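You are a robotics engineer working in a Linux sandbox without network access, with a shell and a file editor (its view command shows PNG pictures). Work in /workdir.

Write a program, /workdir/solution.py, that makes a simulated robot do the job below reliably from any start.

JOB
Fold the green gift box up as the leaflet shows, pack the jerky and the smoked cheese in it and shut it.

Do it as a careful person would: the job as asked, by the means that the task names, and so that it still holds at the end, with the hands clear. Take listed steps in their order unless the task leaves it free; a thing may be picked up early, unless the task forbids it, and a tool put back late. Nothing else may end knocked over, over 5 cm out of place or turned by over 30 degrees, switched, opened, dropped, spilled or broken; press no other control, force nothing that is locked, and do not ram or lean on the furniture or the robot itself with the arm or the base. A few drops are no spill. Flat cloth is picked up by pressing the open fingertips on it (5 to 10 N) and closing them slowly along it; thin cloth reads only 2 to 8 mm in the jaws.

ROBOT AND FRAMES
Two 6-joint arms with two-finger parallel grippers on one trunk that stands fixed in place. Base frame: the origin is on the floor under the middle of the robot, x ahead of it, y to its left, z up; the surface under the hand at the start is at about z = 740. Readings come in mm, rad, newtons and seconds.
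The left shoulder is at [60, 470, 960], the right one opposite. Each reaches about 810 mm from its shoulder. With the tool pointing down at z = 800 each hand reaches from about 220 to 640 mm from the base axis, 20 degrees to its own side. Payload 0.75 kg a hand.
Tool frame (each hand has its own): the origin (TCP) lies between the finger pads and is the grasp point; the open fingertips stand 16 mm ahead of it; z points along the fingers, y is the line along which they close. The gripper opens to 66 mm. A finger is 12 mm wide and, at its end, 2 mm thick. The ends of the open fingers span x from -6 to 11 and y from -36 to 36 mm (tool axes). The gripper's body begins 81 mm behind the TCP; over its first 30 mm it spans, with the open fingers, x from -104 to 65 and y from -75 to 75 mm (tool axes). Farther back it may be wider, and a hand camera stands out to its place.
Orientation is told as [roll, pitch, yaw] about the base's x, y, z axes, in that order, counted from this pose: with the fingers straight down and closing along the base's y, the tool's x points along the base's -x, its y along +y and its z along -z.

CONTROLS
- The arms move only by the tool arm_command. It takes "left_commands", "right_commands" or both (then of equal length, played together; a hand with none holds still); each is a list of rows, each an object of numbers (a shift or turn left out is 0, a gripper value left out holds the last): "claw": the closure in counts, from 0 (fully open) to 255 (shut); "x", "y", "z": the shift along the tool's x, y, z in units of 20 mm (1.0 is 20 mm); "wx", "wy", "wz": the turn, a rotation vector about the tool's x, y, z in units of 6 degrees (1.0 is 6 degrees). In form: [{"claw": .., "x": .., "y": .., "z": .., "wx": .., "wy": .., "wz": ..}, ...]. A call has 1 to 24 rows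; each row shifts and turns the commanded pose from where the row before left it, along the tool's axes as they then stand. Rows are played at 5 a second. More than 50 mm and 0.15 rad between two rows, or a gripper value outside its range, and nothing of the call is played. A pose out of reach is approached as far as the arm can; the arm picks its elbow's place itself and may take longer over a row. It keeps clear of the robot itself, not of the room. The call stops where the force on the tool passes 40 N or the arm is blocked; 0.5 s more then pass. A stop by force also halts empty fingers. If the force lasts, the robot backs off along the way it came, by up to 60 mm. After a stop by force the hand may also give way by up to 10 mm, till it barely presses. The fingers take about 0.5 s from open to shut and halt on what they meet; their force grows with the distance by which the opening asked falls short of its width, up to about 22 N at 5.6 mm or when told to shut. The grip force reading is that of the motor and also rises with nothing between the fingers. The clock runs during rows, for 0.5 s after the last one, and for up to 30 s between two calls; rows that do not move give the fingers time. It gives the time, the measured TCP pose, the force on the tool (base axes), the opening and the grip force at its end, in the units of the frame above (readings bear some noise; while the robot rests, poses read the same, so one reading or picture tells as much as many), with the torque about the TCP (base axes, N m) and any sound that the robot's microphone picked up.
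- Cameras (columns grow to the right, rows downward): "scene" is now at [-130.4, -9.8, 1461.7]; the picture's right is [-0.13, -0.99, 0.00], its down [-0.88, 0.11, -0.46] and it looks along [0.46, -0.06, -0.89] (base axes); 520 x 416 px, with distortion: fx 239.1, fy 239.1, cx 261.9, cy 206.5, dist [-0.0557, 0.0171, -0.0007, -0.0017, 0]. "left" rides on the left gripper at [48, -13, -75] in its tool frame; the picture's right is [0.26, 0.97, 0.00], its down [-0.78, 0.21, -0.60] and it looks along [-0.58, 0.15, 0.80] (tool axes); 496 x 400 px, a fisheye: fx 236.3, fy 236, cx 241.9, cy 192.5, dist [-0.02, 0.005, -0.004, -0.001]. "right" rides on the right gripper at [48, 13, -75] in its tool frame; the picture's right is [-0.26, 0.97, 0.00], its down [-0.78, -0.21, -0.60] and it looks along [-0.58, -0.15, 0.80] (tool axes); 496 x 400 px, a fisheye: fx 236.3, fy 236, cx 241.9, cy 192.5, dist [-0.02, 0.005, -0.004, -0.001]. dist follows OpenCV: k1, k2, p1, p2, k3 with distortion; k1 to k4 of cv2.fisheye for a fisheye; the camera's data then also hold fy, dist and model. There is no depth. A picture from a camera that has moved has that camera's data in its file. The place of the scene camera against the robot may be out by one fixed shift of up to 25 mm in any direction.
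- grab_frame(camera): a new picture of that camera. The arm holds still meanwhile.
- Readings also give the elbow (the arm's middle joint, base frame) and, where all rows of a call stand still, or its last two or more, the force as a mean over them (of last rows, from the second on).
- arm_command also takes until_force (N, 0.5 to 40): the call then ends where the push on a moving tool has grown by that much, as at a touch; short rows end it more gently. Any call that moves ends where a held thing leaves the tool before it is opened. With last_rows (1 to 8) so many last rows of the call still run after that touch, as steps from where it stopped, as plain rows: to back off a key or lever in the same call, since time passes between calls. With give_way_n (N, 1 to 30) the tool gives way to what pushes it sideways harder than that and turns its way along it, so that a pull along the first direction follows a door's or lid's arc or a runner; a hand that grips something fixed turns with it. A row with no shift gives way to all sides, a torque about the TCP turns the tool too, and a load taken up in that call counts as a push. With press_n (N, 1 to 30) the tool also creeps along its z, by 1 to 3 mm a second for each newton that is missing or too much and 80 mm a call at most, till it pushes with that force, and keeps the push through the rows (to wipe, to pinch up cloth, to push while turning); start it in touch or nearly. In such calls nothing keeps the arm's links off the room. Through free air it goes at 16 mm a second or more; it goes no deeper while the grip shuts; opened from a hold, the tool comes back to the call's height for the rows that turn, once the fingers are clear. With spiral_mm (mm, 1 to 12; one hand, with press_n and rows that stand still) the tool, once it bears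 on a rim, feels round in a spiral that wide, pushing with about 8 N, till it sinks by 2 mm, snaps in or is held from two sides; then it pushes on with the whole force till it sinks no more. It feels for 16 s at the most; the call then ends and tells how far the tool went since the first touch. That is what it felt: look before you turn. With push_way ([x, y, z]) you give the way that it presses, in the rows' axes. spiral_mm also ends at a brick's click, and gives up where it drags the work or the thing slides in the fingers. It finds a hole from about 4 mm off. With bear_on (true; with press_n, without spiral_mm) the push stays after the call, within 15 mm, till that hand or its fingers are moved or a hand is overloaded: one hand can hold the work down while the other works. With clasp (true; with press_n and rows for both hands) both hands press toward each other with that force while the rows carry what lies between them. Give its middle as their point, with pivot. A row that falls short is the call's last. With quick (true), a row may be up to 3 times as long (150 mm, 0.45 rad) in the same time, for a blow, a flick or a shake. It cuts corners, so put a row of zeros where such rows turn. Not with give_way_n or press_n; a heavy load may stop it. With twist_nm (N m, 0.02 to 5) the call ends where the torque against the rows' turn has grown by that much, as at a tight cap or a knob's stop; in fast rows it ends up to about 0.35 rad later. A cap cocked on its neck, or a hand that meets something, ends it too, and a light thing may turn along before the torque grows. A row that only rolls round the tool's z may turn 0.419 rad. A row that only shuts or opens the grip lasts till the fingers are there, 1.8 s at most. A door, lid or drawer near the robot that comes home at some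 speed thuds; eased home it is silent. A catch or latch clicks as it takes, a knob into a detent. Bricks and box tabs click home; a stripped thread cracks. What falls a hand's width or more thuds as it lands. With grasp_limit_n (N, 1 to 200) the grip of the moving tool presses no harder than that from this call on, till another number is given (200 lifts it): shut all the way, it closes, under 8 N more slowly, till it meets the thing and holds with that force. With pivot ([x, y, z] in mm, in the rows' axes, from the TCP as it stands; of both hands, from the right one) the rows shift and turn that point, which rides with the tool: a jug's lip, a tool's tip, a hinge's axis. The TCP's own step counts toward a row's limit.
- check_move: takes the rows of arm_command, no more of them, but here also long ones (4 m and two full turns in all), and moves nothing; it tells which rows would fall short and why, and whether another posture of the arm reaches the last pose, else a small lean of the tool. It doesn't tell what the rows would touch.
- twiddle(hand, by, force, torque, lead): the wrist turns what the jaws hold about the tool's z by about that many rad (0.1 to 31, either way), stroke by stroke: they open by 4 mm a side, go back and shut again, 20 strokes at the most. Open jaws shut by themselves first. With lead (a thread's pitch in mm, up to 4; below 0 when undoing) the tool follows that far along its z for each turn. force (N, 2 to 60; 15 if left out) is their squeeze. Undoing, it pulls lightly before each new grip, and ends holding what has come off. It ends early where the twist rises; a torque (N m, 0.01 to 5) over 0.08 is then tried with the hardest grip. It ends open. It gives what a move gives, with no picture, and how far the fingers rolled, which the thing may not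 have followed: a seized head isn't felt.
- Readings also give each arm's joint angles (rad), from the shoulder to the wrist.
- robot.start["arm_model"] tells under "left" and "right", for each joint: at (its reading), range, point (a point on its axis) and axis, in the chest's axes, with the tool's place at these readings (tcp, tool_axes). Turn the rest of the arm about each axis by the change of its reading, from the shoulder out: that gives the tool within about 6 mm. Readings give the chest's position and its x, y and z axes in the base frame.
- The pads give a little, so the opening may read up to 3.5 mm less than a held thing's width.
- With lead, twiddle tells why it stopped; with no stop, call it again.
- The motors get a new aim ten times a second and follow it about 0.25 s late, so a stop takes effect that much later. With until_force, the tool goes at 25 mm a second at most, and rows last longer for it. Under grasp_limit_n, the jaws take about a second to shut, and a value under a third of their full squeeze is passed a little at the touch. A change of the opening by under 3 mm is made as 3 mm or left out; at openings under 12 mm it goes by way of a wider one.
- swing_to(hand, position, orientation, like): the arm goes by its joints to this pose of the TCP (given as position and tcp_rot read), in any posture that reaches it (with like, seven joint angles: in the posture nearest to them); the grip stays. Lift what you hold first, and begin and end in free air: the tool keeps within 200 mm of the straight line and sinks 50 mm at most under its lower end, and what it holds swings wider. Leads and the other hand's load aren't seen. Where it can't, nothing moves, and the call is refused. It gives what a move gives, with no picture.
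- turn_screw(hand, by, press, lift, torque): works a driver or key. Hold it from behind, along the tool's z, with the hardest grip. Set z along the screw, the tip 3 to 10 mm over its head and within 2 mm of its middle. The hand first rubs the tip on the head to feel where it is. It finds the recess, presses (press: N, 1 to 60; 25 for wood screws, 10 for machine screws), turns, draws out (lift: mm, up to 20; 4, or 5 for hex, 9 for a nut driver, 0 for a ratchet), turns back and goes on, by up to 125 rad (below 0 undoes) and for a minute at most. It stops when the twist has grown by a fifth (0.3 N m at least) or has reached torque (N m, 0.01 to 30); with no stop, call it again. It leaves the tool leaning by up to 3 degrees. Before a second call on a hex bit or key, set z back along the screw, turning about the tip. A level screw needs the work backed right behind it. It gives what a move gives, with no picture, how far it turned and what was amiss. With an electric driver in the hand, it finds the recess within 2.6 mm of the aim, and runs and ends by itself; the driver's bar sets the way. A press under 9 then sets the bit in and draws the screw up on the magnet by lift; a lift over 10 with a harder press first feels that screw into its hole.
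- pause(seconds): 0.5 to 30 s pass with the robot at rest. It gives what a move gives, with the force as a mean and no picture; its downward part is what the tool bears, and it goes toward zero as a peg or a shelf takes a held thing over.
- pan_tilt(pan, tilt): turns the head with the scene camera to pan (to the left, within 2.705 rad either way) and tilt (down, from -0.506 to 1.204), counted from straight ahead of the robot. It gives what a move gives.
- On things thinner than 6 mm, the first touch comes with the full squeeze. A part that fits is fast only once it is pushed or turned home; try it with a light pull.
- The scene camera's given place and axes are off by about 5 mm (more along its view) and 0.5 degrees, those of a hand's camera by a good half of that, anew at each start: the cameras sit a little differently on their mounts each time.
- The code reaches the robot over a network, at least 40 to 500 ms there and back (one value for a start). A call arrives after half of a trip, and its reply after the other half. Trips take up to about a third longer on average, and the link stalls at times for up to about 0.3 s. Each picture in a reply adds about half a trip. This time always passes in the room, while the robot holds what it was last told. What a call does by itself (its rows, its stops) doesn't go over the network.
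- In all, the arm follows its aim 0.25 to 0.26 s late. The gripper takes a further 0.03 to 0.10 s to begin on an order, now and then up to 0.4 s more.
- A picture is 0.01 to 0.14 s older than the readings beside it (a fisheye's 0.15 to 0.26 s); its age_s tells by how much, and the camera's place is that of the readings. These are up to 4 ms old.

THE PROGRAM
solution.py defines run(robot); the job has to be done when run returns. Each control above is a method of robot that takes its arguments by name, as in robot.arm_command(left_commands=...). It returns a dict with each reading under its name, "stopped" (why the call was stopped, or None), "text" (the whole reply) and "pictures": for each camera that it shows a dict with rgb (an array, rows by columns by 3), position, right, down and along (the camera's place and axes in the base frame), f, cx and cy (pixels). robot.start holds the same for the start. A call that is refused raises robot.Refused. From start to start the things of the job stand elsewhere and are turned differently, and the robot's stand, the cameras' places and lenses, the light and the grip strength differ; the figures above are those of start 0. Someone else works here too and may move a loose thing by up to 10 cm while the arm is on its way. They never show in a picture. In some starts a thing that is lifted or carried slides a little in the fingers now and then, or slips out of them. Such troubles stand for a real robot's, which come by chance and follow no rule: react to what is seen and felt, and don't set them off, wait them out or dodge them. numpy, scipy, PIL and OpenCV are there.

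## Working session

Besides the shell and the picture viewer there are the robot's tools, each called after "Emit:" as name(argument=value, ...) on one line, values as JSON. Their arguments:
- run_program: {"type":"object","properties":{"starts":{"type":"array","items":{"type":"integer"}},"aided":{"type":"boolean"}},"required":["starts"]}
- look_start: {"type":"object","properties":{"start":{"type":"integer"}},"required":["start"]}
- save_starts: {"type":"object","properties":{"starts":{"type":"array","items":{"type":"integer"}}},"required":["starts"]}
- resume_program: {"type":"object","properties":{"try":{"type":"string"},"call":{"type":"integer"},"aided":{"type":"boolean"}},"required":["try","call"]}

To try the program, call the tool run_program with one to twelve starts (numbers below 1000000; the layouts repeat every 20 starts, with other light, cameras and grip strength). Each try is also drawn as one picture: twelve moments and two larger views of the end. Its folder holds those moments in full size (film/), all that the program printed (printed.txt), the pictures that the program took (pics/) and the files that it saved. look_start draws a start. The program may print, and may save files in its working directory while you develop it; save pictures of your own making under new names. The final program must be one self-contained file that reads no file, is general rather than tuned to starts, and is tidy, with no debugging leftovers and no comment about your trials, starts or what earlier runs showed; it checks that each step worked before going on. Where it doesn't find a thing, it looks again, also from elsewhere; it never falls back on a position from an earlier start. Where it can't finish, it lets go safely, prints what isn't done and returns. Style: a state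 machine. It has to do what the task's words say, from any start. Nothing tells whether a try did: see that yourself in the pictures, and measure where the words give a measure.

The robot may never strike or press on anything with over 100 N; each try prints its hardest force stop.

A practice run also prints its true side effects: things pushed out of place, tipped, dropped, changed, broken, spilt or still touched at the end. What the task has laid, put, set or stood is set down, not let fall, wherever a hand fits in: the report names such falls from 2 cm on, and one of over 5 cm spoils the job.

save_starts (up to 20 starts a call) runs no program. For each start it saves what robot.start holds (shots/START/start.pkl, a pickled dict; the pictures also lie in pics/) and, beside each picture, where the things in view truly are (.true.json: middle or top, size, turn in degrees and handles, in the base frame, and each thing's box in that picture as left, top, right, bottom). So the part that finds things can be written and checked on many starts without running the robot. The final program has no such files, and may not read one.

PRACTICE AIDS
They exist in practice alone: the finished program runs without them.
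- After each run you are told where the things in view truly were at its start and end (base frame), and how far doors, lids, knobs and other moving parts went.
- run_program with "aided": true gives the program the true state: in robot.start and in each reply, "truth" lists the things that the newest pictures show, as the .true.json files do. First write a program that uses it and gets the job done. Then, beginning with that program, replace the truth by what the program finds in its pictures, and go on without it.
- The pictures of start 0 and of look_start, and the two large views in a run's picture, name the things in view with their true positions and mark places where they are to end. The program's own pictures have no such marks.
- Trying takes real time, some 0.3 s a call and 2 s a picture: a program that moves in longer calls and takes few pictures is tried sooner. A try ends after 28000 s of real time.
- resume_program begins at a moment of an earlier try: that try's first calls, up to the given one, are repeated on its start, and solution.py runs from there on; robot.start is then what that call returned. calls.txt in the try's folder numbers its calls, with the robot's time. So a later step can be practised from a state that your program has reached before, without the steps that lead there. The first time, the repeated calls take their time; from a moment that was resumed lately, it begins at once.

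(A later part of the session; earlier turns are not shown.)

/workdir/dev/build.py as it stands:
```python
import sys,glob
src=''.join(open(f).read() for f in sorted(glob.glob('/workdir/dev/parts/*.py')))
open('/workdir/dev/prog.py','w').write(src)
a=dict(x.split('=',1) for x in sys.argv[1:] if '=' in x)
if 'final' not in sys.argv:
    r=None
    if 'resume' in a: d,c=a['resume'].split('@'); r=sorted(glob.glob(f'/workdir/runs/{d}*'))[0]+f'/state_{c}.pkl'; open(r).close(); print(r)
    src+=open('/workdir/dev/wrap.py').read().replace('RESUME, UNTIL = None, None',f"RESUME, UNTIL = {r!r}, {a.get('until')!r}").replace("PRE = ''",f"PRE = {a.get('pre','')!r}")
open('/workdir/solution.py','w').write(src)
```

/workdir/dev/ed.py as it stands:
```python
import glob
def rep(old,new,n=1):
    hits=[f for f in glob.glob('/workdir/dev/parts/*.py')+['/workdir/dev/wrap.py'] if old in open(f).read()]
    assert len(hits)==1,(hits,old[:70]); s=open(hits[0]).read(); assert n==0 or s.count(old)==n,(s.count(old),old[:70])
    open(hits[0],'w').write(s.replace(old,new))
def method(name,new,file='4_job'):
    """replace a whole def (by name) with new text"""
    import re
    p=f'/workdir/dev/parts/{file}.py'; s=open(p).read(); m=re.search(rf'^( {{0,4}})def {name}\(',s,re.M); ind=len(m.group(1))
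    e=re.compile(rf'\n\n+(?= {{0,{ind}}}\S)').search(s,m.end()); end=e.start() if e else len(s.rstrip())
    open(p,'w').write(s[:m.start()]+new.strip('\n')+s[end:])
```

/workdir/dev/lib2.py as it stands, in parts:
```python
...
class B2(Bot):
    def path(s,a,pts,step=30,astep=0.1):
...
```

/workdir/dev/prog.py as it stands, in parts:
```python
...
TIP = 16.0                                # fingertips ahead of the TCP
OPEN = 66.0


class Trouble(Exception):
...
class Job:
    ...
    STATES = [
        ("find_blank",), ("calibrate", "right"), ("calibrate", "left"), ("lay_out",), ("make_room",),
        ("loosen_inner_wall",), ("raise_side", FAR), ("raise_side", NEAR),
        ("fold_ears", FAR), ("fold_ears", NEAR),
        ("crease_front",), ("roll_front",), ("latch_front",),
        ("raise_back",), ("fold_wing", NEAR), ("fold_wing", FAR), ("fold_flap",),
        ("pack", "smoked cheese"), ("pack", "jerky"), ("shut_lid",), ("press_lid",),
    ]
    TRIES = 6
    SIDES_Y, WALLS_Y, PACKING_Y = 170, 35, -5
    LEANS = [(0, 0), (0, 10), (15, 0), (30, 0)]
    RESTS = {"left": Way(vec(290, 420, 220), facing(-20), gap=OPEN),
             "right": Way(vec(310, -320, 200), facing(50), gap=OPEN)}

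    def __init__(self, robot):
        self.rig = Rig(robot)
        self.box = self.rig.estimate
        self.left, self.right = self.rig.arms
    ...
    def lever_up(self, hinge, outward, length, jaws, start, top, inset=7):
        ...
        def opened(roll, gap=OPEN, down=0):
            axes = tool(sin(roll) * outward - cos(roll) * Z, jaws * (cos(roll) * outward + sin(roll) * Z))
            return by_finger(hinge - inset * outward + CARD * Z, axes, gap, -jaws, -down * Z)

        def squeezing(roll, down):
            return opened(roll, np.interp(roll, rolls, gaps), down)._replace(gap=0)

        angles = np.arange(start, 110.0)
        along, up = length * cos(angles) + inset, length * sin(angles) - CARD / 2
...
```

```bash
cd /workdir/dev && cat > /tmp/e.py <<'EOF'
import sys; sys.path.insert(0,'/workdir/dev')
from ed import *
rep('''        def squeezing(roll, down):
            return opened(roll, np.interp(roll, rolls, gaps), down)._replace(gap=0)
''','''        def squeezing(roll, down):
            way = opened(roll, np.interp(roll, rolls, gaps), down)
            return way._replace(gap=0, force=way.force - INWARD * outward)
''')
rep("    TRIES = 6\n","    TRIES = 6\n")
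rep("OPEN = 66.0\n","OPEN = 66.0\nINWARD = 5\n")
EOF
python3 /tmp/e.py; cd ..; python3 dev/build.py resume=065_start58@160 until=fold_ears
```

```text
/workdir/runs/065_start58/state_160.pkl
```

Emit:
resume_program(try="065_start58", call=160, aided=true)

```text
start 58: the program ran to its end; ended at 414 s after 71 calls; force stops 0; side effects: none; picture: runs/066_start58/film.png
truly, at the start (base frame, mm): green gift box middle [335.0, 45.0, 741.0], turned -9.0 degrees; jerky middle [395.0, -370.0, 750.0], turned 150.0 degrees; green gift box inside top [335.0, 47.0, 743.0], turned -9.0 degrees; smoked cheese middle [558.0, -249.0, 751.0], turned -68.0 degrees; green gift box back wall middle [351.0, 152.0, 741.0], turned to -0.0 degrees (shut 90.0, open 0.0); green gift box right side middle [447.0, 28.0, 741.0], turned to -0.0 degrees (shut 90.0, open 0.0); green gift box left side middle [223.0, 62.0, 741.0], turned to -0.0 degrees (shut 90.0, open 0.0); green gift box right back ear middle [463.0, 135.0, 741.0], turned to 0.0 degrees (shut 90.0, open 0.0); green gift box left back ear middle [239.0, 168.0, 741.0], turned to 0.0 degrees (shut 90.0, open 0.0); green gift box front wall middle [319.0, -62.0, 741.0], turned to -0.0 degrees (shut 90.0, open 0.0); green gift box lid middle [367.0, 254.0, 741.0], turned to 0.0 degrees (shut 90.0, open 0.0); green gift box wall top middle [315.0, -91.0, 741.0], turned to -0.0 degrees (shut 90.0, open 0.0); green gift box right front ear middle [431.0, -78.0, 741.0], turned to -0.0 degrees (shut 90.0, open 0.0); green gift box inner wall middle [310.0, -121.0, 741.0], turned to -0.0 degrees (shut 90.0, open 0.0); green gift box left front ear middle [208.0, -44.0, 741.0], turned to -0.0 degrees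 (shut 90.0, open 0.0); green gift box right lid wing middle [468.0, 242.0, 741.0], turned to 0.0 degrees (shut 90.0, open 0.0)
truly, at the end (base frame, mm): green gift box middle [398.0, 164.0, 742.0], turned -1.0 degrees; jerky middle [395.0, -370.0, 750.0], turned 150.0 degrees; green gift box inside top [398.0, 166.0, 743.0], turned -1.0 degrees; smoked cheese middle [558.0, -249.0, 751.0], turned -68.0 degrees; green gift box left side middle [310.0, 166.0, 768.0], turned to 87.5 degrees (shut 90.0, open 0.0); green gift box inner wall middle [395.0, -2.0, 749.0], turned to 16.9 degrees (shut 90.0, open 0.0); green gift box left back ear middle [298.0, 270.0, 767.0], turned to -28.9 degrees (shut 90.0, open 0.0); green gift box wall top middle [395.0, 26.0, 742.0], turned to 0.0 degrees (shut 90.0, open 0.0); green gift box back wall middle [400.0, 273.0, 742.0], turned to -0.0 degrees (shut 90.0, open 0.0); green gift box front wall middle [396.0, 56.0, 742.0], turned to 0.0 degrees (shut 90.0, open 0.0); green gift box right side middle [484.0, 163.0, 768.0], turned to 90.5 degrees (shut 90.0, open 0.0); green gift box left front ear middle [294.0, 62.0, 767.0], turned to -29.0 degrees (shut 90.0, open 0.0); green gift box right front ear middle [498.0, 59.0, 768.0], turned to -32.0 degrees (shut 90.0, open 0.0); green gift box right back ear middle [501.0, 266.0, 768.0], turned to -31.9 degrees (shut 90.0, open 0.0); green gift box left lid wing middle [299.0, 381.0, 742.0], turned to 0.0 degrees (shut 90.0, open 0.0); green gift box lid middle [401.0, 375.0, 741.0], turned to 0.0 degrees (shut 90.0, open 0.0)
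truly, parts that move: green gift box back wall turns from 90 (shut) to 0 (open) degrees: -0 at the start, -0 to 0.1 on the way, -0 at the end; green gift box right side turns from 90 (shut) to 0 (open) degrees: -0 at the start, -0 to 157.2 on the way, 90.5 at the end; green gift box left side turns from 90 (shut) to 0 (open) degrees: -0 at the start, -0 to 155.3 on the way, 87.5 at the end; green gift box right back ear turns from 90 (shut) to 0 (open) degrees: 0 at the start, -65.8 to 0.1 on the way, -31.9 at the end; green gift box left back ear turns from 90 (shut) to 0 (open) degrees: 0 at the start, -59.8 to 0.1 on the way, -28.9 at the end; green gift box front wall turns from 90 (shut) to 0 (open) degrees: -0 at the start, -0.1 to 0.1 on the way, 0 at the end; green gift box lid turns from 90 (shut) to 0 (open) degrees: 0 at the start, -0.1 to 0 on the way, 0 at the end; green gift box wall top turns from 90 (shut) to 0 (open) degrees: -0 at the start, -0.2 to 13.6 on the way, 0 at the end
enough
```

```bash
cd /workdir; wc -l dev/parts/*; cat dev/parts/1_base.py; ls runs | tail -30
```

```text
  224 dev/parts/1_base.py
  359 dev/parts/2_vision.py
  258 dev/parts/3_motion.py
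  998 dev/parts/4_job.py
 1839 total
"""Fold the green gift box as its leaflet shows, pack the jerky and the cheese, and shut it.

The job is a state machine (class Job). It works through two helpers: Estimate fits a
jointed model of the box to the green outline in the pictures, and learns on the flat
blank how far arms and cameras are off; Rig turns fingertip paths into commands for the
soft arms.

Lengths are in mm, forces in N, angles of the box in degrees. The box frame has its origin
on the table under the middle of the box's floor; V points to the lid, U along the lid's
hinge, away from the robot, and Z up.
"""
import re
from collections import Counter, namedtuple
from itertools import product

import cv2
import numpy as np
from scipy.ndimage import map_coordinates
from scipy.spatial import cKDTree
from scipy.spatial.transform import Rotation

U, V, Z = np.eye(3)
NO_FORCE = np.zeros(3)
TABLE = 740.0
PLATE_EDGE, PLATE_TOP = 165.0, 820.0      # the robot's own base plate
TIP = 16.0                                # fingertips ahead of the TCP
OPEN = 66.0
INWARD = 5


class Trouble(Exception):
    """A step did not go as planned."""


# ---------------------------------------------------------------- geometry

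def sin(degrees):
    return np.sin(np.radians(degrees))


def cos(degrees):
    return np.cos(np.radians(degrees))


def vec(*values):
    return np.array(values, float)


def unit(v):
    return np.asarray(v, float) / np.linalg.norm(v)


def ramp(x, zero, one):
    return np.clip((x - zero) / (one - zero), 0, 1)


def spin(rotation_vector):
    return Rotation.from_rotvec(rotation_vector).as_matrix()


def turn(axis, degrees):
    return spin(unit(axis) * np.radians(degrees))


def turn_between(a, b):
    """The rotation vector, in the axes a, that takes them to the axes b."""
    return Rotation.from_matrix(a.T @ b).as_rotvec()


def heading(azimuth):
    return cos(azimuth) * U + sin(azimuth) * V


def rising(elevation):
    """The direction that rises from V toward Z, and beyond toward -V."""
    return cos(elevation) * V + sin(elevation) * Z


def tool(fingers, jaws):
    """Tool axes with the fingers along one direction, closing as nearly as can be along another."""
    z = unit(fingers)
    y = unit(jaws - z * (jaws @ z))
    return np.stack([np.cross(y, z), y, z], 1)


def leaning(azimuth, lean, jaws):
    """Tool axes with the fingers down and the wrist leaning toward an azimuth."""
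    return tool(-sin(lean) * heading(azimuth) - cos(lean) * Z, jaws)


def from_behind(elevation):
    """Tool axes for a hand that comes from the lid's side, one finger above the other."""
    return tool(-rising(elevation), -rising(elevation + 90))


# ---------------------------------------------------------------- the box and the food

Panel = namedtuple("Panel", "parent hinge outward outline")
Pack = namedtuple("Pack", "length width height slot")

CARD = 3.0
SIDE_HINGE, SIDE_HEIGHT, EAR_HINGE = 86.5, 53.2, 78.3
FRONT_HINGE, INNER_HINGE, INNER_HEIGHT = -81.6, -141.3, 50.2
WING_HINGE, FLAP_HINGE = 81.6, 287.7
FAR, NEAR = 1, -1
FRONT, BACK = -1, 1
PACKS = {"smoked cheese": Pack(100, 44, 22, 31), "jerky": Pack(112, 50, 20, -30)}


def blank_panels():
    """The panels as they lie in the flat blank, each after the one that it hangs on."""
    def mirrored(half):
        return half + [(-u, v) for u, v in reversed(half)]

    panels = {
        "floor": (None, (0, 0), V, mirrored([(86.5, -81.6), (86.5, 81.7)])),
        "front": ("floor", (0, FRONT_HINGE), -V, mirrored([(88, -134.7), (88, -81.6)])),
        "top": ("front", (0, -134.7), -V, mirrored([(85, -141.3), (86, -134.7)])),
        "inner": ("top", (0, INNER_HINGE), -V, mirrored(
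            [(30, -191.5), (32, -194.3), (62, -194.3), (64, -191.5), (81.5, -191.5), (84, -141.3)])),
        "back": ("floor", (0, 81.7), V, mirrored([(86, 81.7), (86, 134.7)])),
        "lid": ("back", (0, 134.7), V, mirrored([(81.6, 134.7), (81.6, FLAP_HINGE)])),
        "flap": ("lid", (0, FLAP_HINGE), V, mirrored([(76.5, FLAP_HINGE), (65, 331)])),
    }
    side = [(86.5, -78.3), (139.7, -78.3), (139.7, 78.3), (86.5, 78.3)]
    ear = [(89.5, 78.3), (138, 78.3), (138, 119), (128, 137), (89.5, 137)]
    wing = [(81.6, 140.5), (90, 142), (103, 151), (115, 168), (126.5, 190), (126.5, 265), (81.6, 281)]
    for su in (FAR, NEAR):
        panels["side", su] = ("floor", (su * SIDE_HINGE, 0), su * U, [(su * u, v) for u, v in side])
        panels["wing", su] = ("lid", (su * WING_HINGE, 0), su * U, [(su * u, v) for u, v in wing])
        for sv in (FRONT, BACK):
            panels["ear", su, sv] = (("side", su), (0, sv * EAR_HINGE), sv * V,
                                     [(su * u, sv * v) for u, v in ear])
    return {name: Panel(parent, vec(*hinge, CARD / 2), outward, np.array(outline, float))
            for name, (parent, hinge, outward, outline) in panels.items()}


def rim(outline, spacing=5.0):
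    """Points round a flat outline, at mid-thickness, and the outline's direction at each."""
    points, directions = [], []
    for a, b in zip(outline, np.roll(outline, -1, 0)):
        count = int(np.ceil(np.linalg.norm(b - a) / spacing))
        for t in (np.arange(count) + 0.5) / count:
            points.append([*(a + (b - a) * t), CARD / 2])
            directions.append([*unit(b - a), 0])
    return np.array(points), np.array(directions)


PANELS = blank_panels()
HINGES = [name for name in PANELS if name != "floor"]
RIMS = {name: rim(panel.outline) for name, panel in PANELS.items()}


def on_inner_wall(front, top, inner, reach, proud=CARD / 2):
    """The point on the inner wall's outer face, reach from its hinge, at these three folds."""
    def along(angle):
        return rising(180 - angle)
    return (FRONT_HINGE * V + CARD / 2 * Z + 53.1 * along(front) + 6.6 * along(front + top)
            + reach * along(front + top + inner) + proud * along(front + top + inner - 90))


def on_lid(back, lid, v):
    """The point on the lid's middle line that lies at v in the flat blank."""
    return 81.7 * V + CARD / 2 * Z + 53 * rising(back) + (v - 134.7) * rising(back + lid)


# ---------------------------------------------------------------- the arms

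JOINTS = [0, 1, 3, 4, 5, 6]               # the third reading is a fixed joint
FINGERS_DOWN = np.diag([-1.0, 1.0, -1.0])


def read_pose(reply, hand):
    angles = Rotation.from_euler("xyz", reply[hand + "_tcp_rot"])
    return vec(*reply[hand + "_position"]), angles.as_matrix() @ FINGERS_DOWN


class Chain:
    """The kinematics of one arm, from its joint readings to its TCP."""

    def __init__(self, start, hand):
        model, chest = start["arm_model"][hand], vec(*start["chest position"])
        self.at = np.array(model["at"])[JOINTS]
        self.limits = np.array(model["range"])[JOINTS]
        self.points = np.array(model["point"])[JOINTS] + chest
        self.axes = np.array([unit(model["axis"][i]) for i in JOINTS])
        self.tcp = chest + model["tcp"]
        self.tool_axes = Rotation.from_matrix(np.array(model["tool_axes"]).T).as_matrix()

    def forward(self, q):
        """The TCP's position and axes, its Jacobian, and a point on each joint's axis."""
        rotation, shift, axes, points = np.eye(3), np.zeros(3), [], []
        for step, axis, point in zip(spin(self.axes * (q - self.at)[:, None]), self.axes, self.points):
            axes.append(rotation @ axis)
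            points.append(rotation @ point + shift)
            shift = shift + rotation @ (point - step @ point)
            rotation = rotation @ step
        position, axes, points = rotation @ self.tcp + shift, np.array(axes), np.array(points)
        jacobian = np.vstack([np.cross(axes, position - points).T, axes.T])
        return position, rotation @ self.tool_axes, jacobian, points

    def inverse(self, position, axes, q):
        """The joint angles near q for a pose of the TCP, and by how much they miss it."""
        weights = vec(1, 1, 1, 200, 200, 200)
        for _ in range(80):
            now, now_axes, jacobian, _ = self.forward(q)
            error = np.r_[position - now, now_axes @ turn_between(now_axes, axes)] * weights
            miss = np.linalg.norm(error)
            if miss < 0.01:
                break
            jacobian = jacobian * weights[:, None]
            step = np.linalg.solve(jacobian.T @ jacobian + np.eye(6) * (4 + 10 * miss), jacobian.T @ error)
            q = np.clip(q + step / max(1, np.abs(step).max() / 0.3), *self.limits.T)
        return q, miss

    def posture(self, position, axes):
        """Like inverse, in the posture with the wrist bent down and the least twist of the forearm."""
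        def bearing(point):
            return np.arctan2(*(point - self.points[0])[1::-1])
        waist = self.at[0] + (bearing(position) - bearing(self.tcp)) * self.axes[0, 2]
        found = [self.inverse(position, axes, vec(waist, 0.3, 1.2, 0, 1.6, roll)) for roll in (0, -2, 2)]
        return min(found, key=lambda f: 10 * f[1] + abs(f[0][3]) + 3 * (f[0][4] < 0))


054_start23
054_start24
054_start26
054_start28
054_start33
054_start37
054_start39
055_start39
056_start39
057_start39
058_start39
059_start39
060_start28
061_start28
062_start28
063_start28
064_start28
065_start44
065_start47
065_start48
065_start49
065_start50
065_start51
065_start52
065_start54
065_start55
065_start56
065_start58
065_start59
066_start58
```

```bash
cd /workdir; sed -n 1,420p dev/parts/4_job.py
```

```text
# ---------------------------------------------------------------- the job

def facing(azimuth, lean_azimuth=0, lean=0):
    """Tool axes whose camera looks down toward an azimuth, the wrist then leaning as told."""
    return turn(heading(lean_azimuth + 90), lean) @ tool(-Z, heading(azimuth + 90))


def over_front(u, v, z, lean, gap, force=NO_FORCE, pitch=0, finger=-1):
    """A way for the right hand, leaning back from the front wall, by its outer or inner fingertip."""
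    axes = leaning(-90, lean, V)
    return by_finger(vec(u, v, z), turn(axes[:, 1], -pitch) @ axes, gap, finger, force)


def astride_front(u, z, gap, down=0, pitch=6, tilt=0):
    """A way astride the finished front wall, which may tip the box about the wall's foot."""
    way, tipped, foot = over_front(u, -78.3 - gap / 2, z, 0, gap, -down * Z, pitch), turn(U, tilt), -83.1 * V
    return way._replace(point=foot + tipped @ (way.point - foot), axes=tipped @ way.axes)


def behind_lid(v, z, elevation, force=NO_FORCE):
    """A way for the open left hand behind the lid, by its upper fingertip."""
    return by_finger(vec(0, v, z), from_behind(elevation), OPEN, -1, force)


def against_lid(ajar, force=NO_FORCE):
    """The same with that fingertip on the lid, which stands ajar by so many degrees.

    The lower fingertip passes well behind the lid's hinge and ends against the back wall.
    """
    point = on_lid(90, 90 - ajar, 187) - 2.5 * rising(270 - ajar)
    return behind_lid(point[1], point[2], np.interp(ajar, [28, 42, 84], [55, 60, 25]), force)


def footprint(pack, place, margin_along=0, margin_across=0):
    """Points that cover a pack lying at x, y, yaw."""
    along = np.linspace(-1, 1, 15)[:, None, None] * (pack.length / 2 + margin_along) * heading(place[2])
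    across = np.linspace(-1, 1, 9)[None, :, None] * (pack.width / 2 + margin_across) * heading(place[2] + 90)
    return (vec(*place[:2], 0) + along + across).reshape(-1, 3)


class Job:
    """The state machine. A state is a method and its arguments.

    A state that ends leads on to the next one of STATES, or back to the one that it returns. One
    that raises Trouble is tried again after the hands have let go. Each has TRIES tries.
    """

    STATES = [
        ("find_blank",), ("calibrate", "right"), ("calibrate", "left"), ("lay_out",), ("make_room",),
        ("loosen_inner_wall",), ("raise_side", FAR), ("raise_side", NEAR),
        ("fold_ears", FAR), ("fold_ears", NEAR),
        ("crease_front",), ("roll_front",), ("latch_front",),
        ("raise_back",), ("fold_wing", NEAR), ("fold_wing", FAR), ("fold_flap",),
        ("pack", "smoked cheese"), ("pack", "jerky"), ("shut_lid",), ("press_lid",),
    ]
    TRIES = 6
    SIDES_Y, WALLS_Y, PACKING_Y = 170, 35, -5
    LEANS = [(0, 0), (0, 10), (15, 0), (30, 0)]
    RESTS = {"left": Way(vec(290, 420, 220), facing(-20), gap=OPEN),
             "right": Way(vec(310, -320, 200), facing(50), gap=OPEN)}

    def __init__(self, robot):
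        self.rig = Rig(robot)
        self.box = self.rig.estimate
        self.left, self.right = self.rig.arms
        self.leaflet = None
        self.done = set()

    def run(self, state=STATES[0]):
        setbacks = Counter()
        while state and setbacks[state] < self.TRIES:
            try:
                detour = getattr(self, state[0])(*state[1:])
            except Trouble as trouble:
                print(f"{state[0]}: {trouble}")
                self.let_go()
                detour = state
            if detour:
                setbacks[state] += 1
                state = detour
            else:
                self.done.add(state)
                state = (self.STATES + [None])[self.STATES.index(state) + 1]
        if state:
            self.let_go()
            print("Not done:", ", ".join(" ".join(map(str, s)) for s in self.STATES[self.STATES.index(state):]))
        else:
            print("The box is folded, packed and shut.")

    # ---- what all states use

    def let_go(self):
        """Frees the hand that moved last, then the one that held for it, and takes both out of the way."""
        rig = self.rig
        for arm in sorted(rig.arms, key=lambda arm: arm is not rig.last_moved):
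            for step in (self.draw_back, rig.take_up, self.rest):
                try:
                    step(arm)
                except Trouble as trouble:
                    print(f"letting go: {trouble}")

    def draw_back(self, arm):
        """Lifts a shut and empty hand; any other opens and draws back along its fingers."""
        rig, here = self.rig, self.rig.here(arm)
        if arm.opening < 1:
            rig.lift(arm, 40)
            return
        arm.pressing, gap = False, min(OPEN, max(arm.opening + 12, 24))
        rig.open(arm, gap)
        if here.point[2] < 200:
            rig.go(arm, [shifted(here, -60 * here.axes[:, 2])._replace(gap=min(OPEN, gap + 20))], 20, slack=np.inf)

    def rest(self, arm):
        """Takes a hand up and to its own side, out of the scene camera's way."""
        self.rig.use(vec(0, 0, 0))
        way, here = self.RESTS[arm.name], self.rig.here(arm)
        if here.point[2] < 110:
            self.rig.lift(arm, 110 - here.point[2])
        self.rig.travel(arm, way, wait=0)
        self.rig.use(self.box.pose)

    def look(self, arm, way=None, unsure=(), needed=True):
        """Finds the box with a hand's camera, from a way if one is given, else with the scene camera."""
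        rig = self.rig
        if way is not None:
            rig.travel(arm, way)
        rig.pause(0.5)
        found = self.box.observe(rig.picture(arm.name), unsure)
        if needed and not found and not self.box.observe(rig.picture("scene"), unsure):
            raise Trouble("the box is not to be seen")
        rig.use(self.box.pose)
        return found

    def approach(self, arm, way, unsure=()):
        """Looks from a way near the box, and anew as long as the box turns out to have moved."""
        for _ in range(3):
            before = self.box.pose
            self.box.expect_pose(before)
            self.look(arm, way, unsure)
            if np.linalg.norm((self.box.pose - before) * [1, 1, 2]) < 20:
                return
        raise Trouble("the box does not lie still")

    def overlook(self, unsure=()):
        """Looks down on the whole box with the left hand."""
        self.approach(self.left, Way(vec(-50, 90, 150), facing(-55), gap=OPEN), unsure)

    def is_at(self, x, y):
        return bool(np.all(np.abs(self.box.pose - [x, y, 0]) < [7, 12, 4]))

    @property
    def work_x(self):
        """How far from the robot the box is worked on, with room for the hands before the leaflet."""
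        return np.clip(self.leaflet - 172, 330, 368)

    @property
    def front_x(self):
        """The same for the front wall, at which both arms are nearly stretched."""
        return min(self.work_x, 340)

    # ---- finding things and learning the arms' errors

    def find_blank(self):
        rig = self.rig
        for arm in rig.arms:
            rig.take_up(arm)
            self.rest(arm)
        self.box.expect_pose(vec(380, 100, 0))
        if not self.box.observe(rig.picture("scene"), anywhere=True):
            rig.use(vec(0, 0, 0))
            rig.travel(self.left, Way(vec(290, 180, 300), facing(-30)))
            rig.pause(0.5)
            if not self.box.observe(rig.picture("left"), anywhere=True):
                raise Trouble("the blank is not to be seen")

    def calibrate(self, hand):
        """Looks at the flat blank from many sides with one hand."""
        rig, arm = self.rig, self.left if hand == "left" else self.right
        if arm is self.left:
            middle = max(self.box.pose[1] + 90, 120)
            views = [(290, 150, 220, facing(-50)), (280, 0, 140, facing(10)), (330, -70, 130, facing(80)),
                     (300, 150, 120, facing(0, 90, 50)), (330, 130, 120, facing(-90, 90, -10)),
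                     (360, 140, 120, facing(-170, 90, 40)), (370, 0, 130, facing(-170))]
        else:
            middle = min(self.box.pose[1] - 130, -60)
            views = [(300, -80, 220, facing(60)), (290, 40, 130, facing(10)), (330, 130, 130, facing(-60, -100, 20)),
                     (290, 0, 100, facing(0, -90, 45)), (330, -20, 110, facing(90, -90, 10)),
                     (370, 20, 110, facing(160, -90, 35)), (370, 20, 130, facing(140))]
        seen = 0
        for x, y, z, axes in views:
            rig.use(vec(0, middle, 0))
            seen += self.look(arm, Way(vec(x, y, z), axes), needed=False)
        if seen < 4:
            raise Trouble(f"the {hand} camera saw too little of the blank")
        self.rest(arm)

    def set_finger_on_blank(self, arm):
        """Presses the left fingertips on the flat lid or the right ones on the flat front wall."""
        rig = self.rig
        v, axes = (200, tool(-Z, U)) if arm is self.left else (-110, leaning(-110, 28, -U))
        rig.use(self.box.pose)
        u = np.clip(350 - rig.to_base(Way(v * V, axes))[0][0], -55, 55)
        self.look(arm, Way(vec(u, v, 90), rig.rotation.T @ axes, gap=OPEN))
        height = CARD + max(6 * axes[2, 0], -11 * axes[2, 0])
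        way = Way(vec(u, v, height), rig.rotation.T @ axes, gap=0)
        rig.go(arm, [shifted(way, 50 * Z)], wait=0)
        rig.press(arm, way, 10)
        self.box.touched(arm.name, arm.q, TABLE + height)

    def find_leaflet(self):
        """The x of the foot of the leaflet that stands behind the box."""
        view, xs = self.rig.picture("scene"), np.arange(420.0, 700, 3)
        paper = self.box.from_above(view, view.white, xs, np.arange(0.0, 400, 8), 0) > 0.6
        paper = cv2.erode(paper.astype(np.uint8), np.ones((5, 1)), anchor=(0, 0))
        feet = np.where(paper.any(0), xs[paper.argmax(0)], xs[-1])
        return np.percentile(feet, 12)

    # ---- moving the box

    def drag_blank(self, x, y):
        """Slides the blank over the table with a fingertip of each hand."""
        rig, force = self.rig, 10
        for arm in rig.arms:
            self.set_finger_on_blank(arm)
        start, goal = self.box.pose, vec(x, y, 0)
        count = int(np.linalg.norm((goal - start) * [1, 1, 3.5]) / 12) + 1
        paths = []
        for arm in rig.arms:
            rig.use(start)
            spot, (last, axes), path = rig.felt(arm), arm.tip(arm.aim), []
            for t in np.arange(1, count + 1) / count:
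                rig.use(start + (goal - start) * t)
                point = rig.to_base(Way(spot, axes))[0]
                path.append(Way(point - TABLE * Z, axes, force * (0.45 * unit((point - last) * [1, 1, 0] + 1e-9) - Z)))
                last, arm.pressing = point, False
            paths.append(path + [path[-1]._replace(force=-force * Z), path[-1]._replace(force=NO_FORCE)])
        rig.use(vec(0, 0, 0))
        self.box.expect_pose(goal)
        rig.go_both(*paths, wait=0)
        rig.go_both(*([shifted(rig.here(arm), 110 * Z)] for arm in rig.arms), wait=0)
        self.rest(self.right)

    def carry_by_side(self, x, y):
        """Shifts the half folded box with the left hand, by its near side."""
        rig, left = self.rig, self.left
        way = Way(vec(-SIDE_HINGE, 30, 28), tool(-Z, -U))
        rig.travel(left, shifted(way, 55 * Z)._replace(gap=50), wait=0)
        rig.go(left, [way])
        if rig.grip(left, 15) < 1:
            raise Trouble("the side is not between the fingers")
        rig.go(left, [shifted(way, 3 * Z)], wait=0)
        self.box.expect_pose(vec(x, y, 0))
        rig.use(self.box.pose)
        rig.go(left, [shifted(way, 3 * Z), way], 15)
        rig.open(left, 50)
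        rig.lift(left, 55)

    def carry_by_front(self, x, y):
        """Shifts the box by its front wall, which the right hand holds."""
        rig = self.rig
        way = rig.here(self.right)
        self.box.expect_pose(vec(x, y, 0))
        rig.go(self.right, [way], wait=0)
        rig.use(self.box.pose)
        rig.go(self.right, [way], 15)

    def bring_to(self, x, y, unsure=()):
        """Looks at the open box and shifts it until it lies square at x, y."""
        for _ in range(3):
            self.overlook(unsure)
            if self.is_at(x, y):
                return
            if ("raise_side", NEAR) in self.done:
                self.carry_by_side(x, y)
            else:
                self.drag_blank(x, y)
        raise Trouble("the box does not stay where it is put")

    def side_station(self, su):
        """The far side is folded well before the leaflet, the near one well off the robot's base."""
        return (np.clip(self.leaflet - 185, 310, 385) if su == FAR else 389), self.SIDES_Y

    def lay_out(self):
        self.leaflet = self.find_leaflet()
        self.drag_blank(*self.side_station(FAR))
        self.overlook()
        self.look(self.left, Way(vec(0, -167, 90), tool(-Z, V)), needed=False)
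        self.look(self.left, Way(vec(100, 50, 90), tool(-Z, U)), needed=False)
        self.rest(self.left)
        self.look(self.right, Way(vec(-40, -250, 100), leaning(-90, 40, V), gap=OPEN), needed=False)
        self.rest(self.right)
        self.box.observe(self.rig.picture("scene"))
        self.box.end_calibration()

    # ---- the sides and their ears

    def lever_up(self, hinge, outward, length, jaws, start, top, inset=7):
        """Bends a flat panel up: one fingertip presses inside its hinge, the other tips its edge."""
        rig, left, force = self.rig, self.left, 18

        def opened(roll, gap=OPEN, down=0):
            axes = tool(sin(roll) * outward - cos(roll) * Z, jaws * (cos(roll) * outward + sin(roll) * Z))
            return by_finger(hinge - inset * outward + CARD * Z, axes, gap, -jaws, -down * Z)

        def squeezing(roll, down):
            way = opened(roll, np.interp(roll, rolls, gaps), down)
            return way._replace(gap=0, force=way.force - INWARD * outward)

        angles = np.arange(start, 110.0)
        along, up = length * cos(angles) + inset, length * sin(angles) - CARD / 2
        depth = along[0] * sin(2) + up[0] * cos(2)
        gaps = np.sqrt(along ** 2 + up ** 2 - depth ** 2)
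        rolls = np.degrees(np.arctan2(up, along) - np.arctan2(depth, gaps))
        rig.press(left, opened(-2), force)
        rig.go(left, [squeezing(-2, force)], 1.5, wait=2, grasp_limit_n=10)
        if not 45 < left.opening < 64:
            raise Trouble("the fingers have not caught the card's edge")
        rig.go(left, [squeezing(roll, force - max(roll, 0) / 12) for roll in np.linspace(-2, top, top // 4 + 2)[1:]], wait=3)
        rig.go(left, [squeezing(top, 5), opened(top, down=2)], wait=0)
        left.pressing = False
        rig.go(left, [shifted(opened(roll), min(8, 4 + 4 * i) * Z)
                      for i, roll in enumerate(np.linspace(top, -2, top // 6 + 2))], angle=0.14, wait=0)

    def loosen_inner_wall(self):
        """Bends the inner wall up a little, so that a finger can get under it later."""
        self.bring_to(*self.side_station(FAR))
        hinge = INNER_HINGE * V
        self.approach(self.left, Way(hinge + [0, -26, 90], tool(-Z, V), gap=OPEN))
        self.lever_up(hinge, -V, INNER_HEIGHT, -1, 0, 30, inset=8)
        self.lever_up(hinge, -V, INNER_HEIGHT, -1, 7, 42, inset=8)
        self.rig.lift(self.left, 80)
        self.box.expect("inner", 16)

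    def sweep_side(self, su, start, top):
        """Pushes a side over with the outer fingertip, so far that it springs back to upright."""
        rig, left, outward = self.rig, self.left, su * U
        hinge, axes = su * SIDE_HINGE * U + 50 * V, tool(-Z, outward)

        def pushing(angle, share=1):
            normal, force = cos(angle) * Z - sin(angle) * outward, np.interp(angle, [start, start + 10, 90, 132, 150], [1, 3, 3, 5, 9])
            if angle <= 90:
                point = (SIDE_HEIGHT * cos(angle) + 1.5) * outward + max(3, SIDE_HEIGHT * sin(angle) - 13) * Z
                return by_finger(hinge + point, axes, OPEN, 1, -share * force * outward)
            point = (SIDE_HEIGHT - 13) * (cos(angle) * outward + sin(angle) * Z) + 1.5 * (Z - normal)
            return by_finger(hinge + point, axes, OPEN, 1, share * force * normal)

        rig.go(left, [pushing(a) for a in np.linspace(start, 90, 8)], 10, wait=0)
        rig.go(left, [pushing(a) for a in (100, 112, 124, 135, 142, 147, top)], 10, wait=2)
        rig.pause(3)
        clear = by_finger(hinge + 16 * outward + (SIDE_HEIGHT + 15) * Z, axes, OPEN, 1)
        rig.go(left, [pushing(a, 0) for a in (130, 110, 90)] + [clear], 15, wait=0)

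    def raise_side(self, su):
        rig, left, side, outward = self.rig, self.left, ("side", su), su * U
        hinge, axes = su * SIDE_HINGE * U + 50 * V, tool(-Z, outward)
        hold, above = Way(vec(0, -65, CARD), leaning(-105, 40, V), gap=0), Way(hinge - 10 * outward + 95 * Z, axes, gap=OPEN)
        self.bring_to(*self.side_station(su))
        rig.travel(left, above, wait=0)
        rig.travel(self.right, shifted(hold, 67 * Z), wait=0)
        rig.press(self.right, hold, 20)
        self.approach(left, above, [side])
        for top in (152, 156, 160):
            angle = self.box.angle(side)
            if angle > 85:
                break
            self.box.expect(side, angle, 20)
            if angle < 15:
                rig.go(left, [shifted(above, 35 * outward - 40 * Z)], wait=0)
                if angle < 7:
                    self.lever_up(hinge, outward, SIDE_HEIGHT, 1, 0, 24)
                self.lever_up(hinge, outward, SIDE_HEIGHT, 1, max(angle, 11), 36)
                angle = 20
            else:
                beside = hinge + (SIDE_HEIGHT * cos(angle) + 10) * outward
                rig.go(left, [by_finger(beside + z * Z, axes, OPEN, 1)
                              for z in (70, max(5, SIDE_HEIGHT * sin(angle) - 14))], 15)
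            self.sweep_side(su, min(angle + 5, 80), top)
            self.box.expect(side, 88)
            for sv in (FRONT, BACK):
                self.box.expect(("ear", su, sv), -20, 10)
            self.look(left, shifted(above, -20 * outward), [side])
        rig.lift(self.right, 60)
        rig.travel(self.right, shifted(hold, vec(0, -160, 80)), wait=0)
        if self.box.angle(side) < 83:
            raise Trouble(f"a side stands at only {self.box.angle(side):.0f} degrees")

    def fold_ear(self, su, sv):
        """Turns an ear in; a back one so far that the back wall can later rise past it."""
        rig, left, ear = self.rig, self.left, ("ear", su, sv)
        top, radius, height = (152, 34, 32) if sv == FRONT else (165, 42, 37)

        def holding(angle, up=0, gap=None):
            along = cos(angle) * sv * V - sin(angle) * su * U
            return Way(vec(su * SIDE_HINGE, sv * EAR_HINGE, height + up) + radius * along,
                       tool(-Z, np.cross(su * along, Z)), gap=gap)

        start = self.box.angle(ear) if self.box.angle(ear) > 25 else -22
        rig.travel(left, holding(start, 45, 52), wait=0)
        rig.go(left, [holding(start)])
        if rig.grip(left, 15) < 1:
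            raise Trouble("an ear is not between the fingers")
        rig.go(left, [holding(a) for a in np.linspace(start, top, int((top - start) / 8) + 2)[1:]], angle=0.142)
        rig.pause(3)
        held = left.opening > 1
        rig.go(left, [holding(a) for a in np.linspace(top, 90, 11)[1:]], angle=0.142, wait=0)
        rig.open(left, 30)
        rig.lift(left, 45)
        self.box.expect(ear, top / 2 + 9 if held else 40, 3 if held else 20)
        if not held:
            raise Trouble("an ear slipped out of the fingers")

    def fold_ears(self, su):
        rig, ears = self.rig, [("ear", su, sv) for sv in (FRONT, BACK)]
        x = max(self.work_x, 349) if su == NEAR else self.work_x
        self.bring_to(x, self.SIDES_Y, unsure=ears)
        hold = Way(vec(max(-su * 65, 290 - x), -178, CARD), leaning(-85, 29, heading(-su * 42)), gap=0)
        rig.travel(self.right, shifted(hold, 50 * Z), wait=0)
        rig.press(self.right, hold, 18)
        for ear in ears:
            if self.box.angle(ear) < 78:
```

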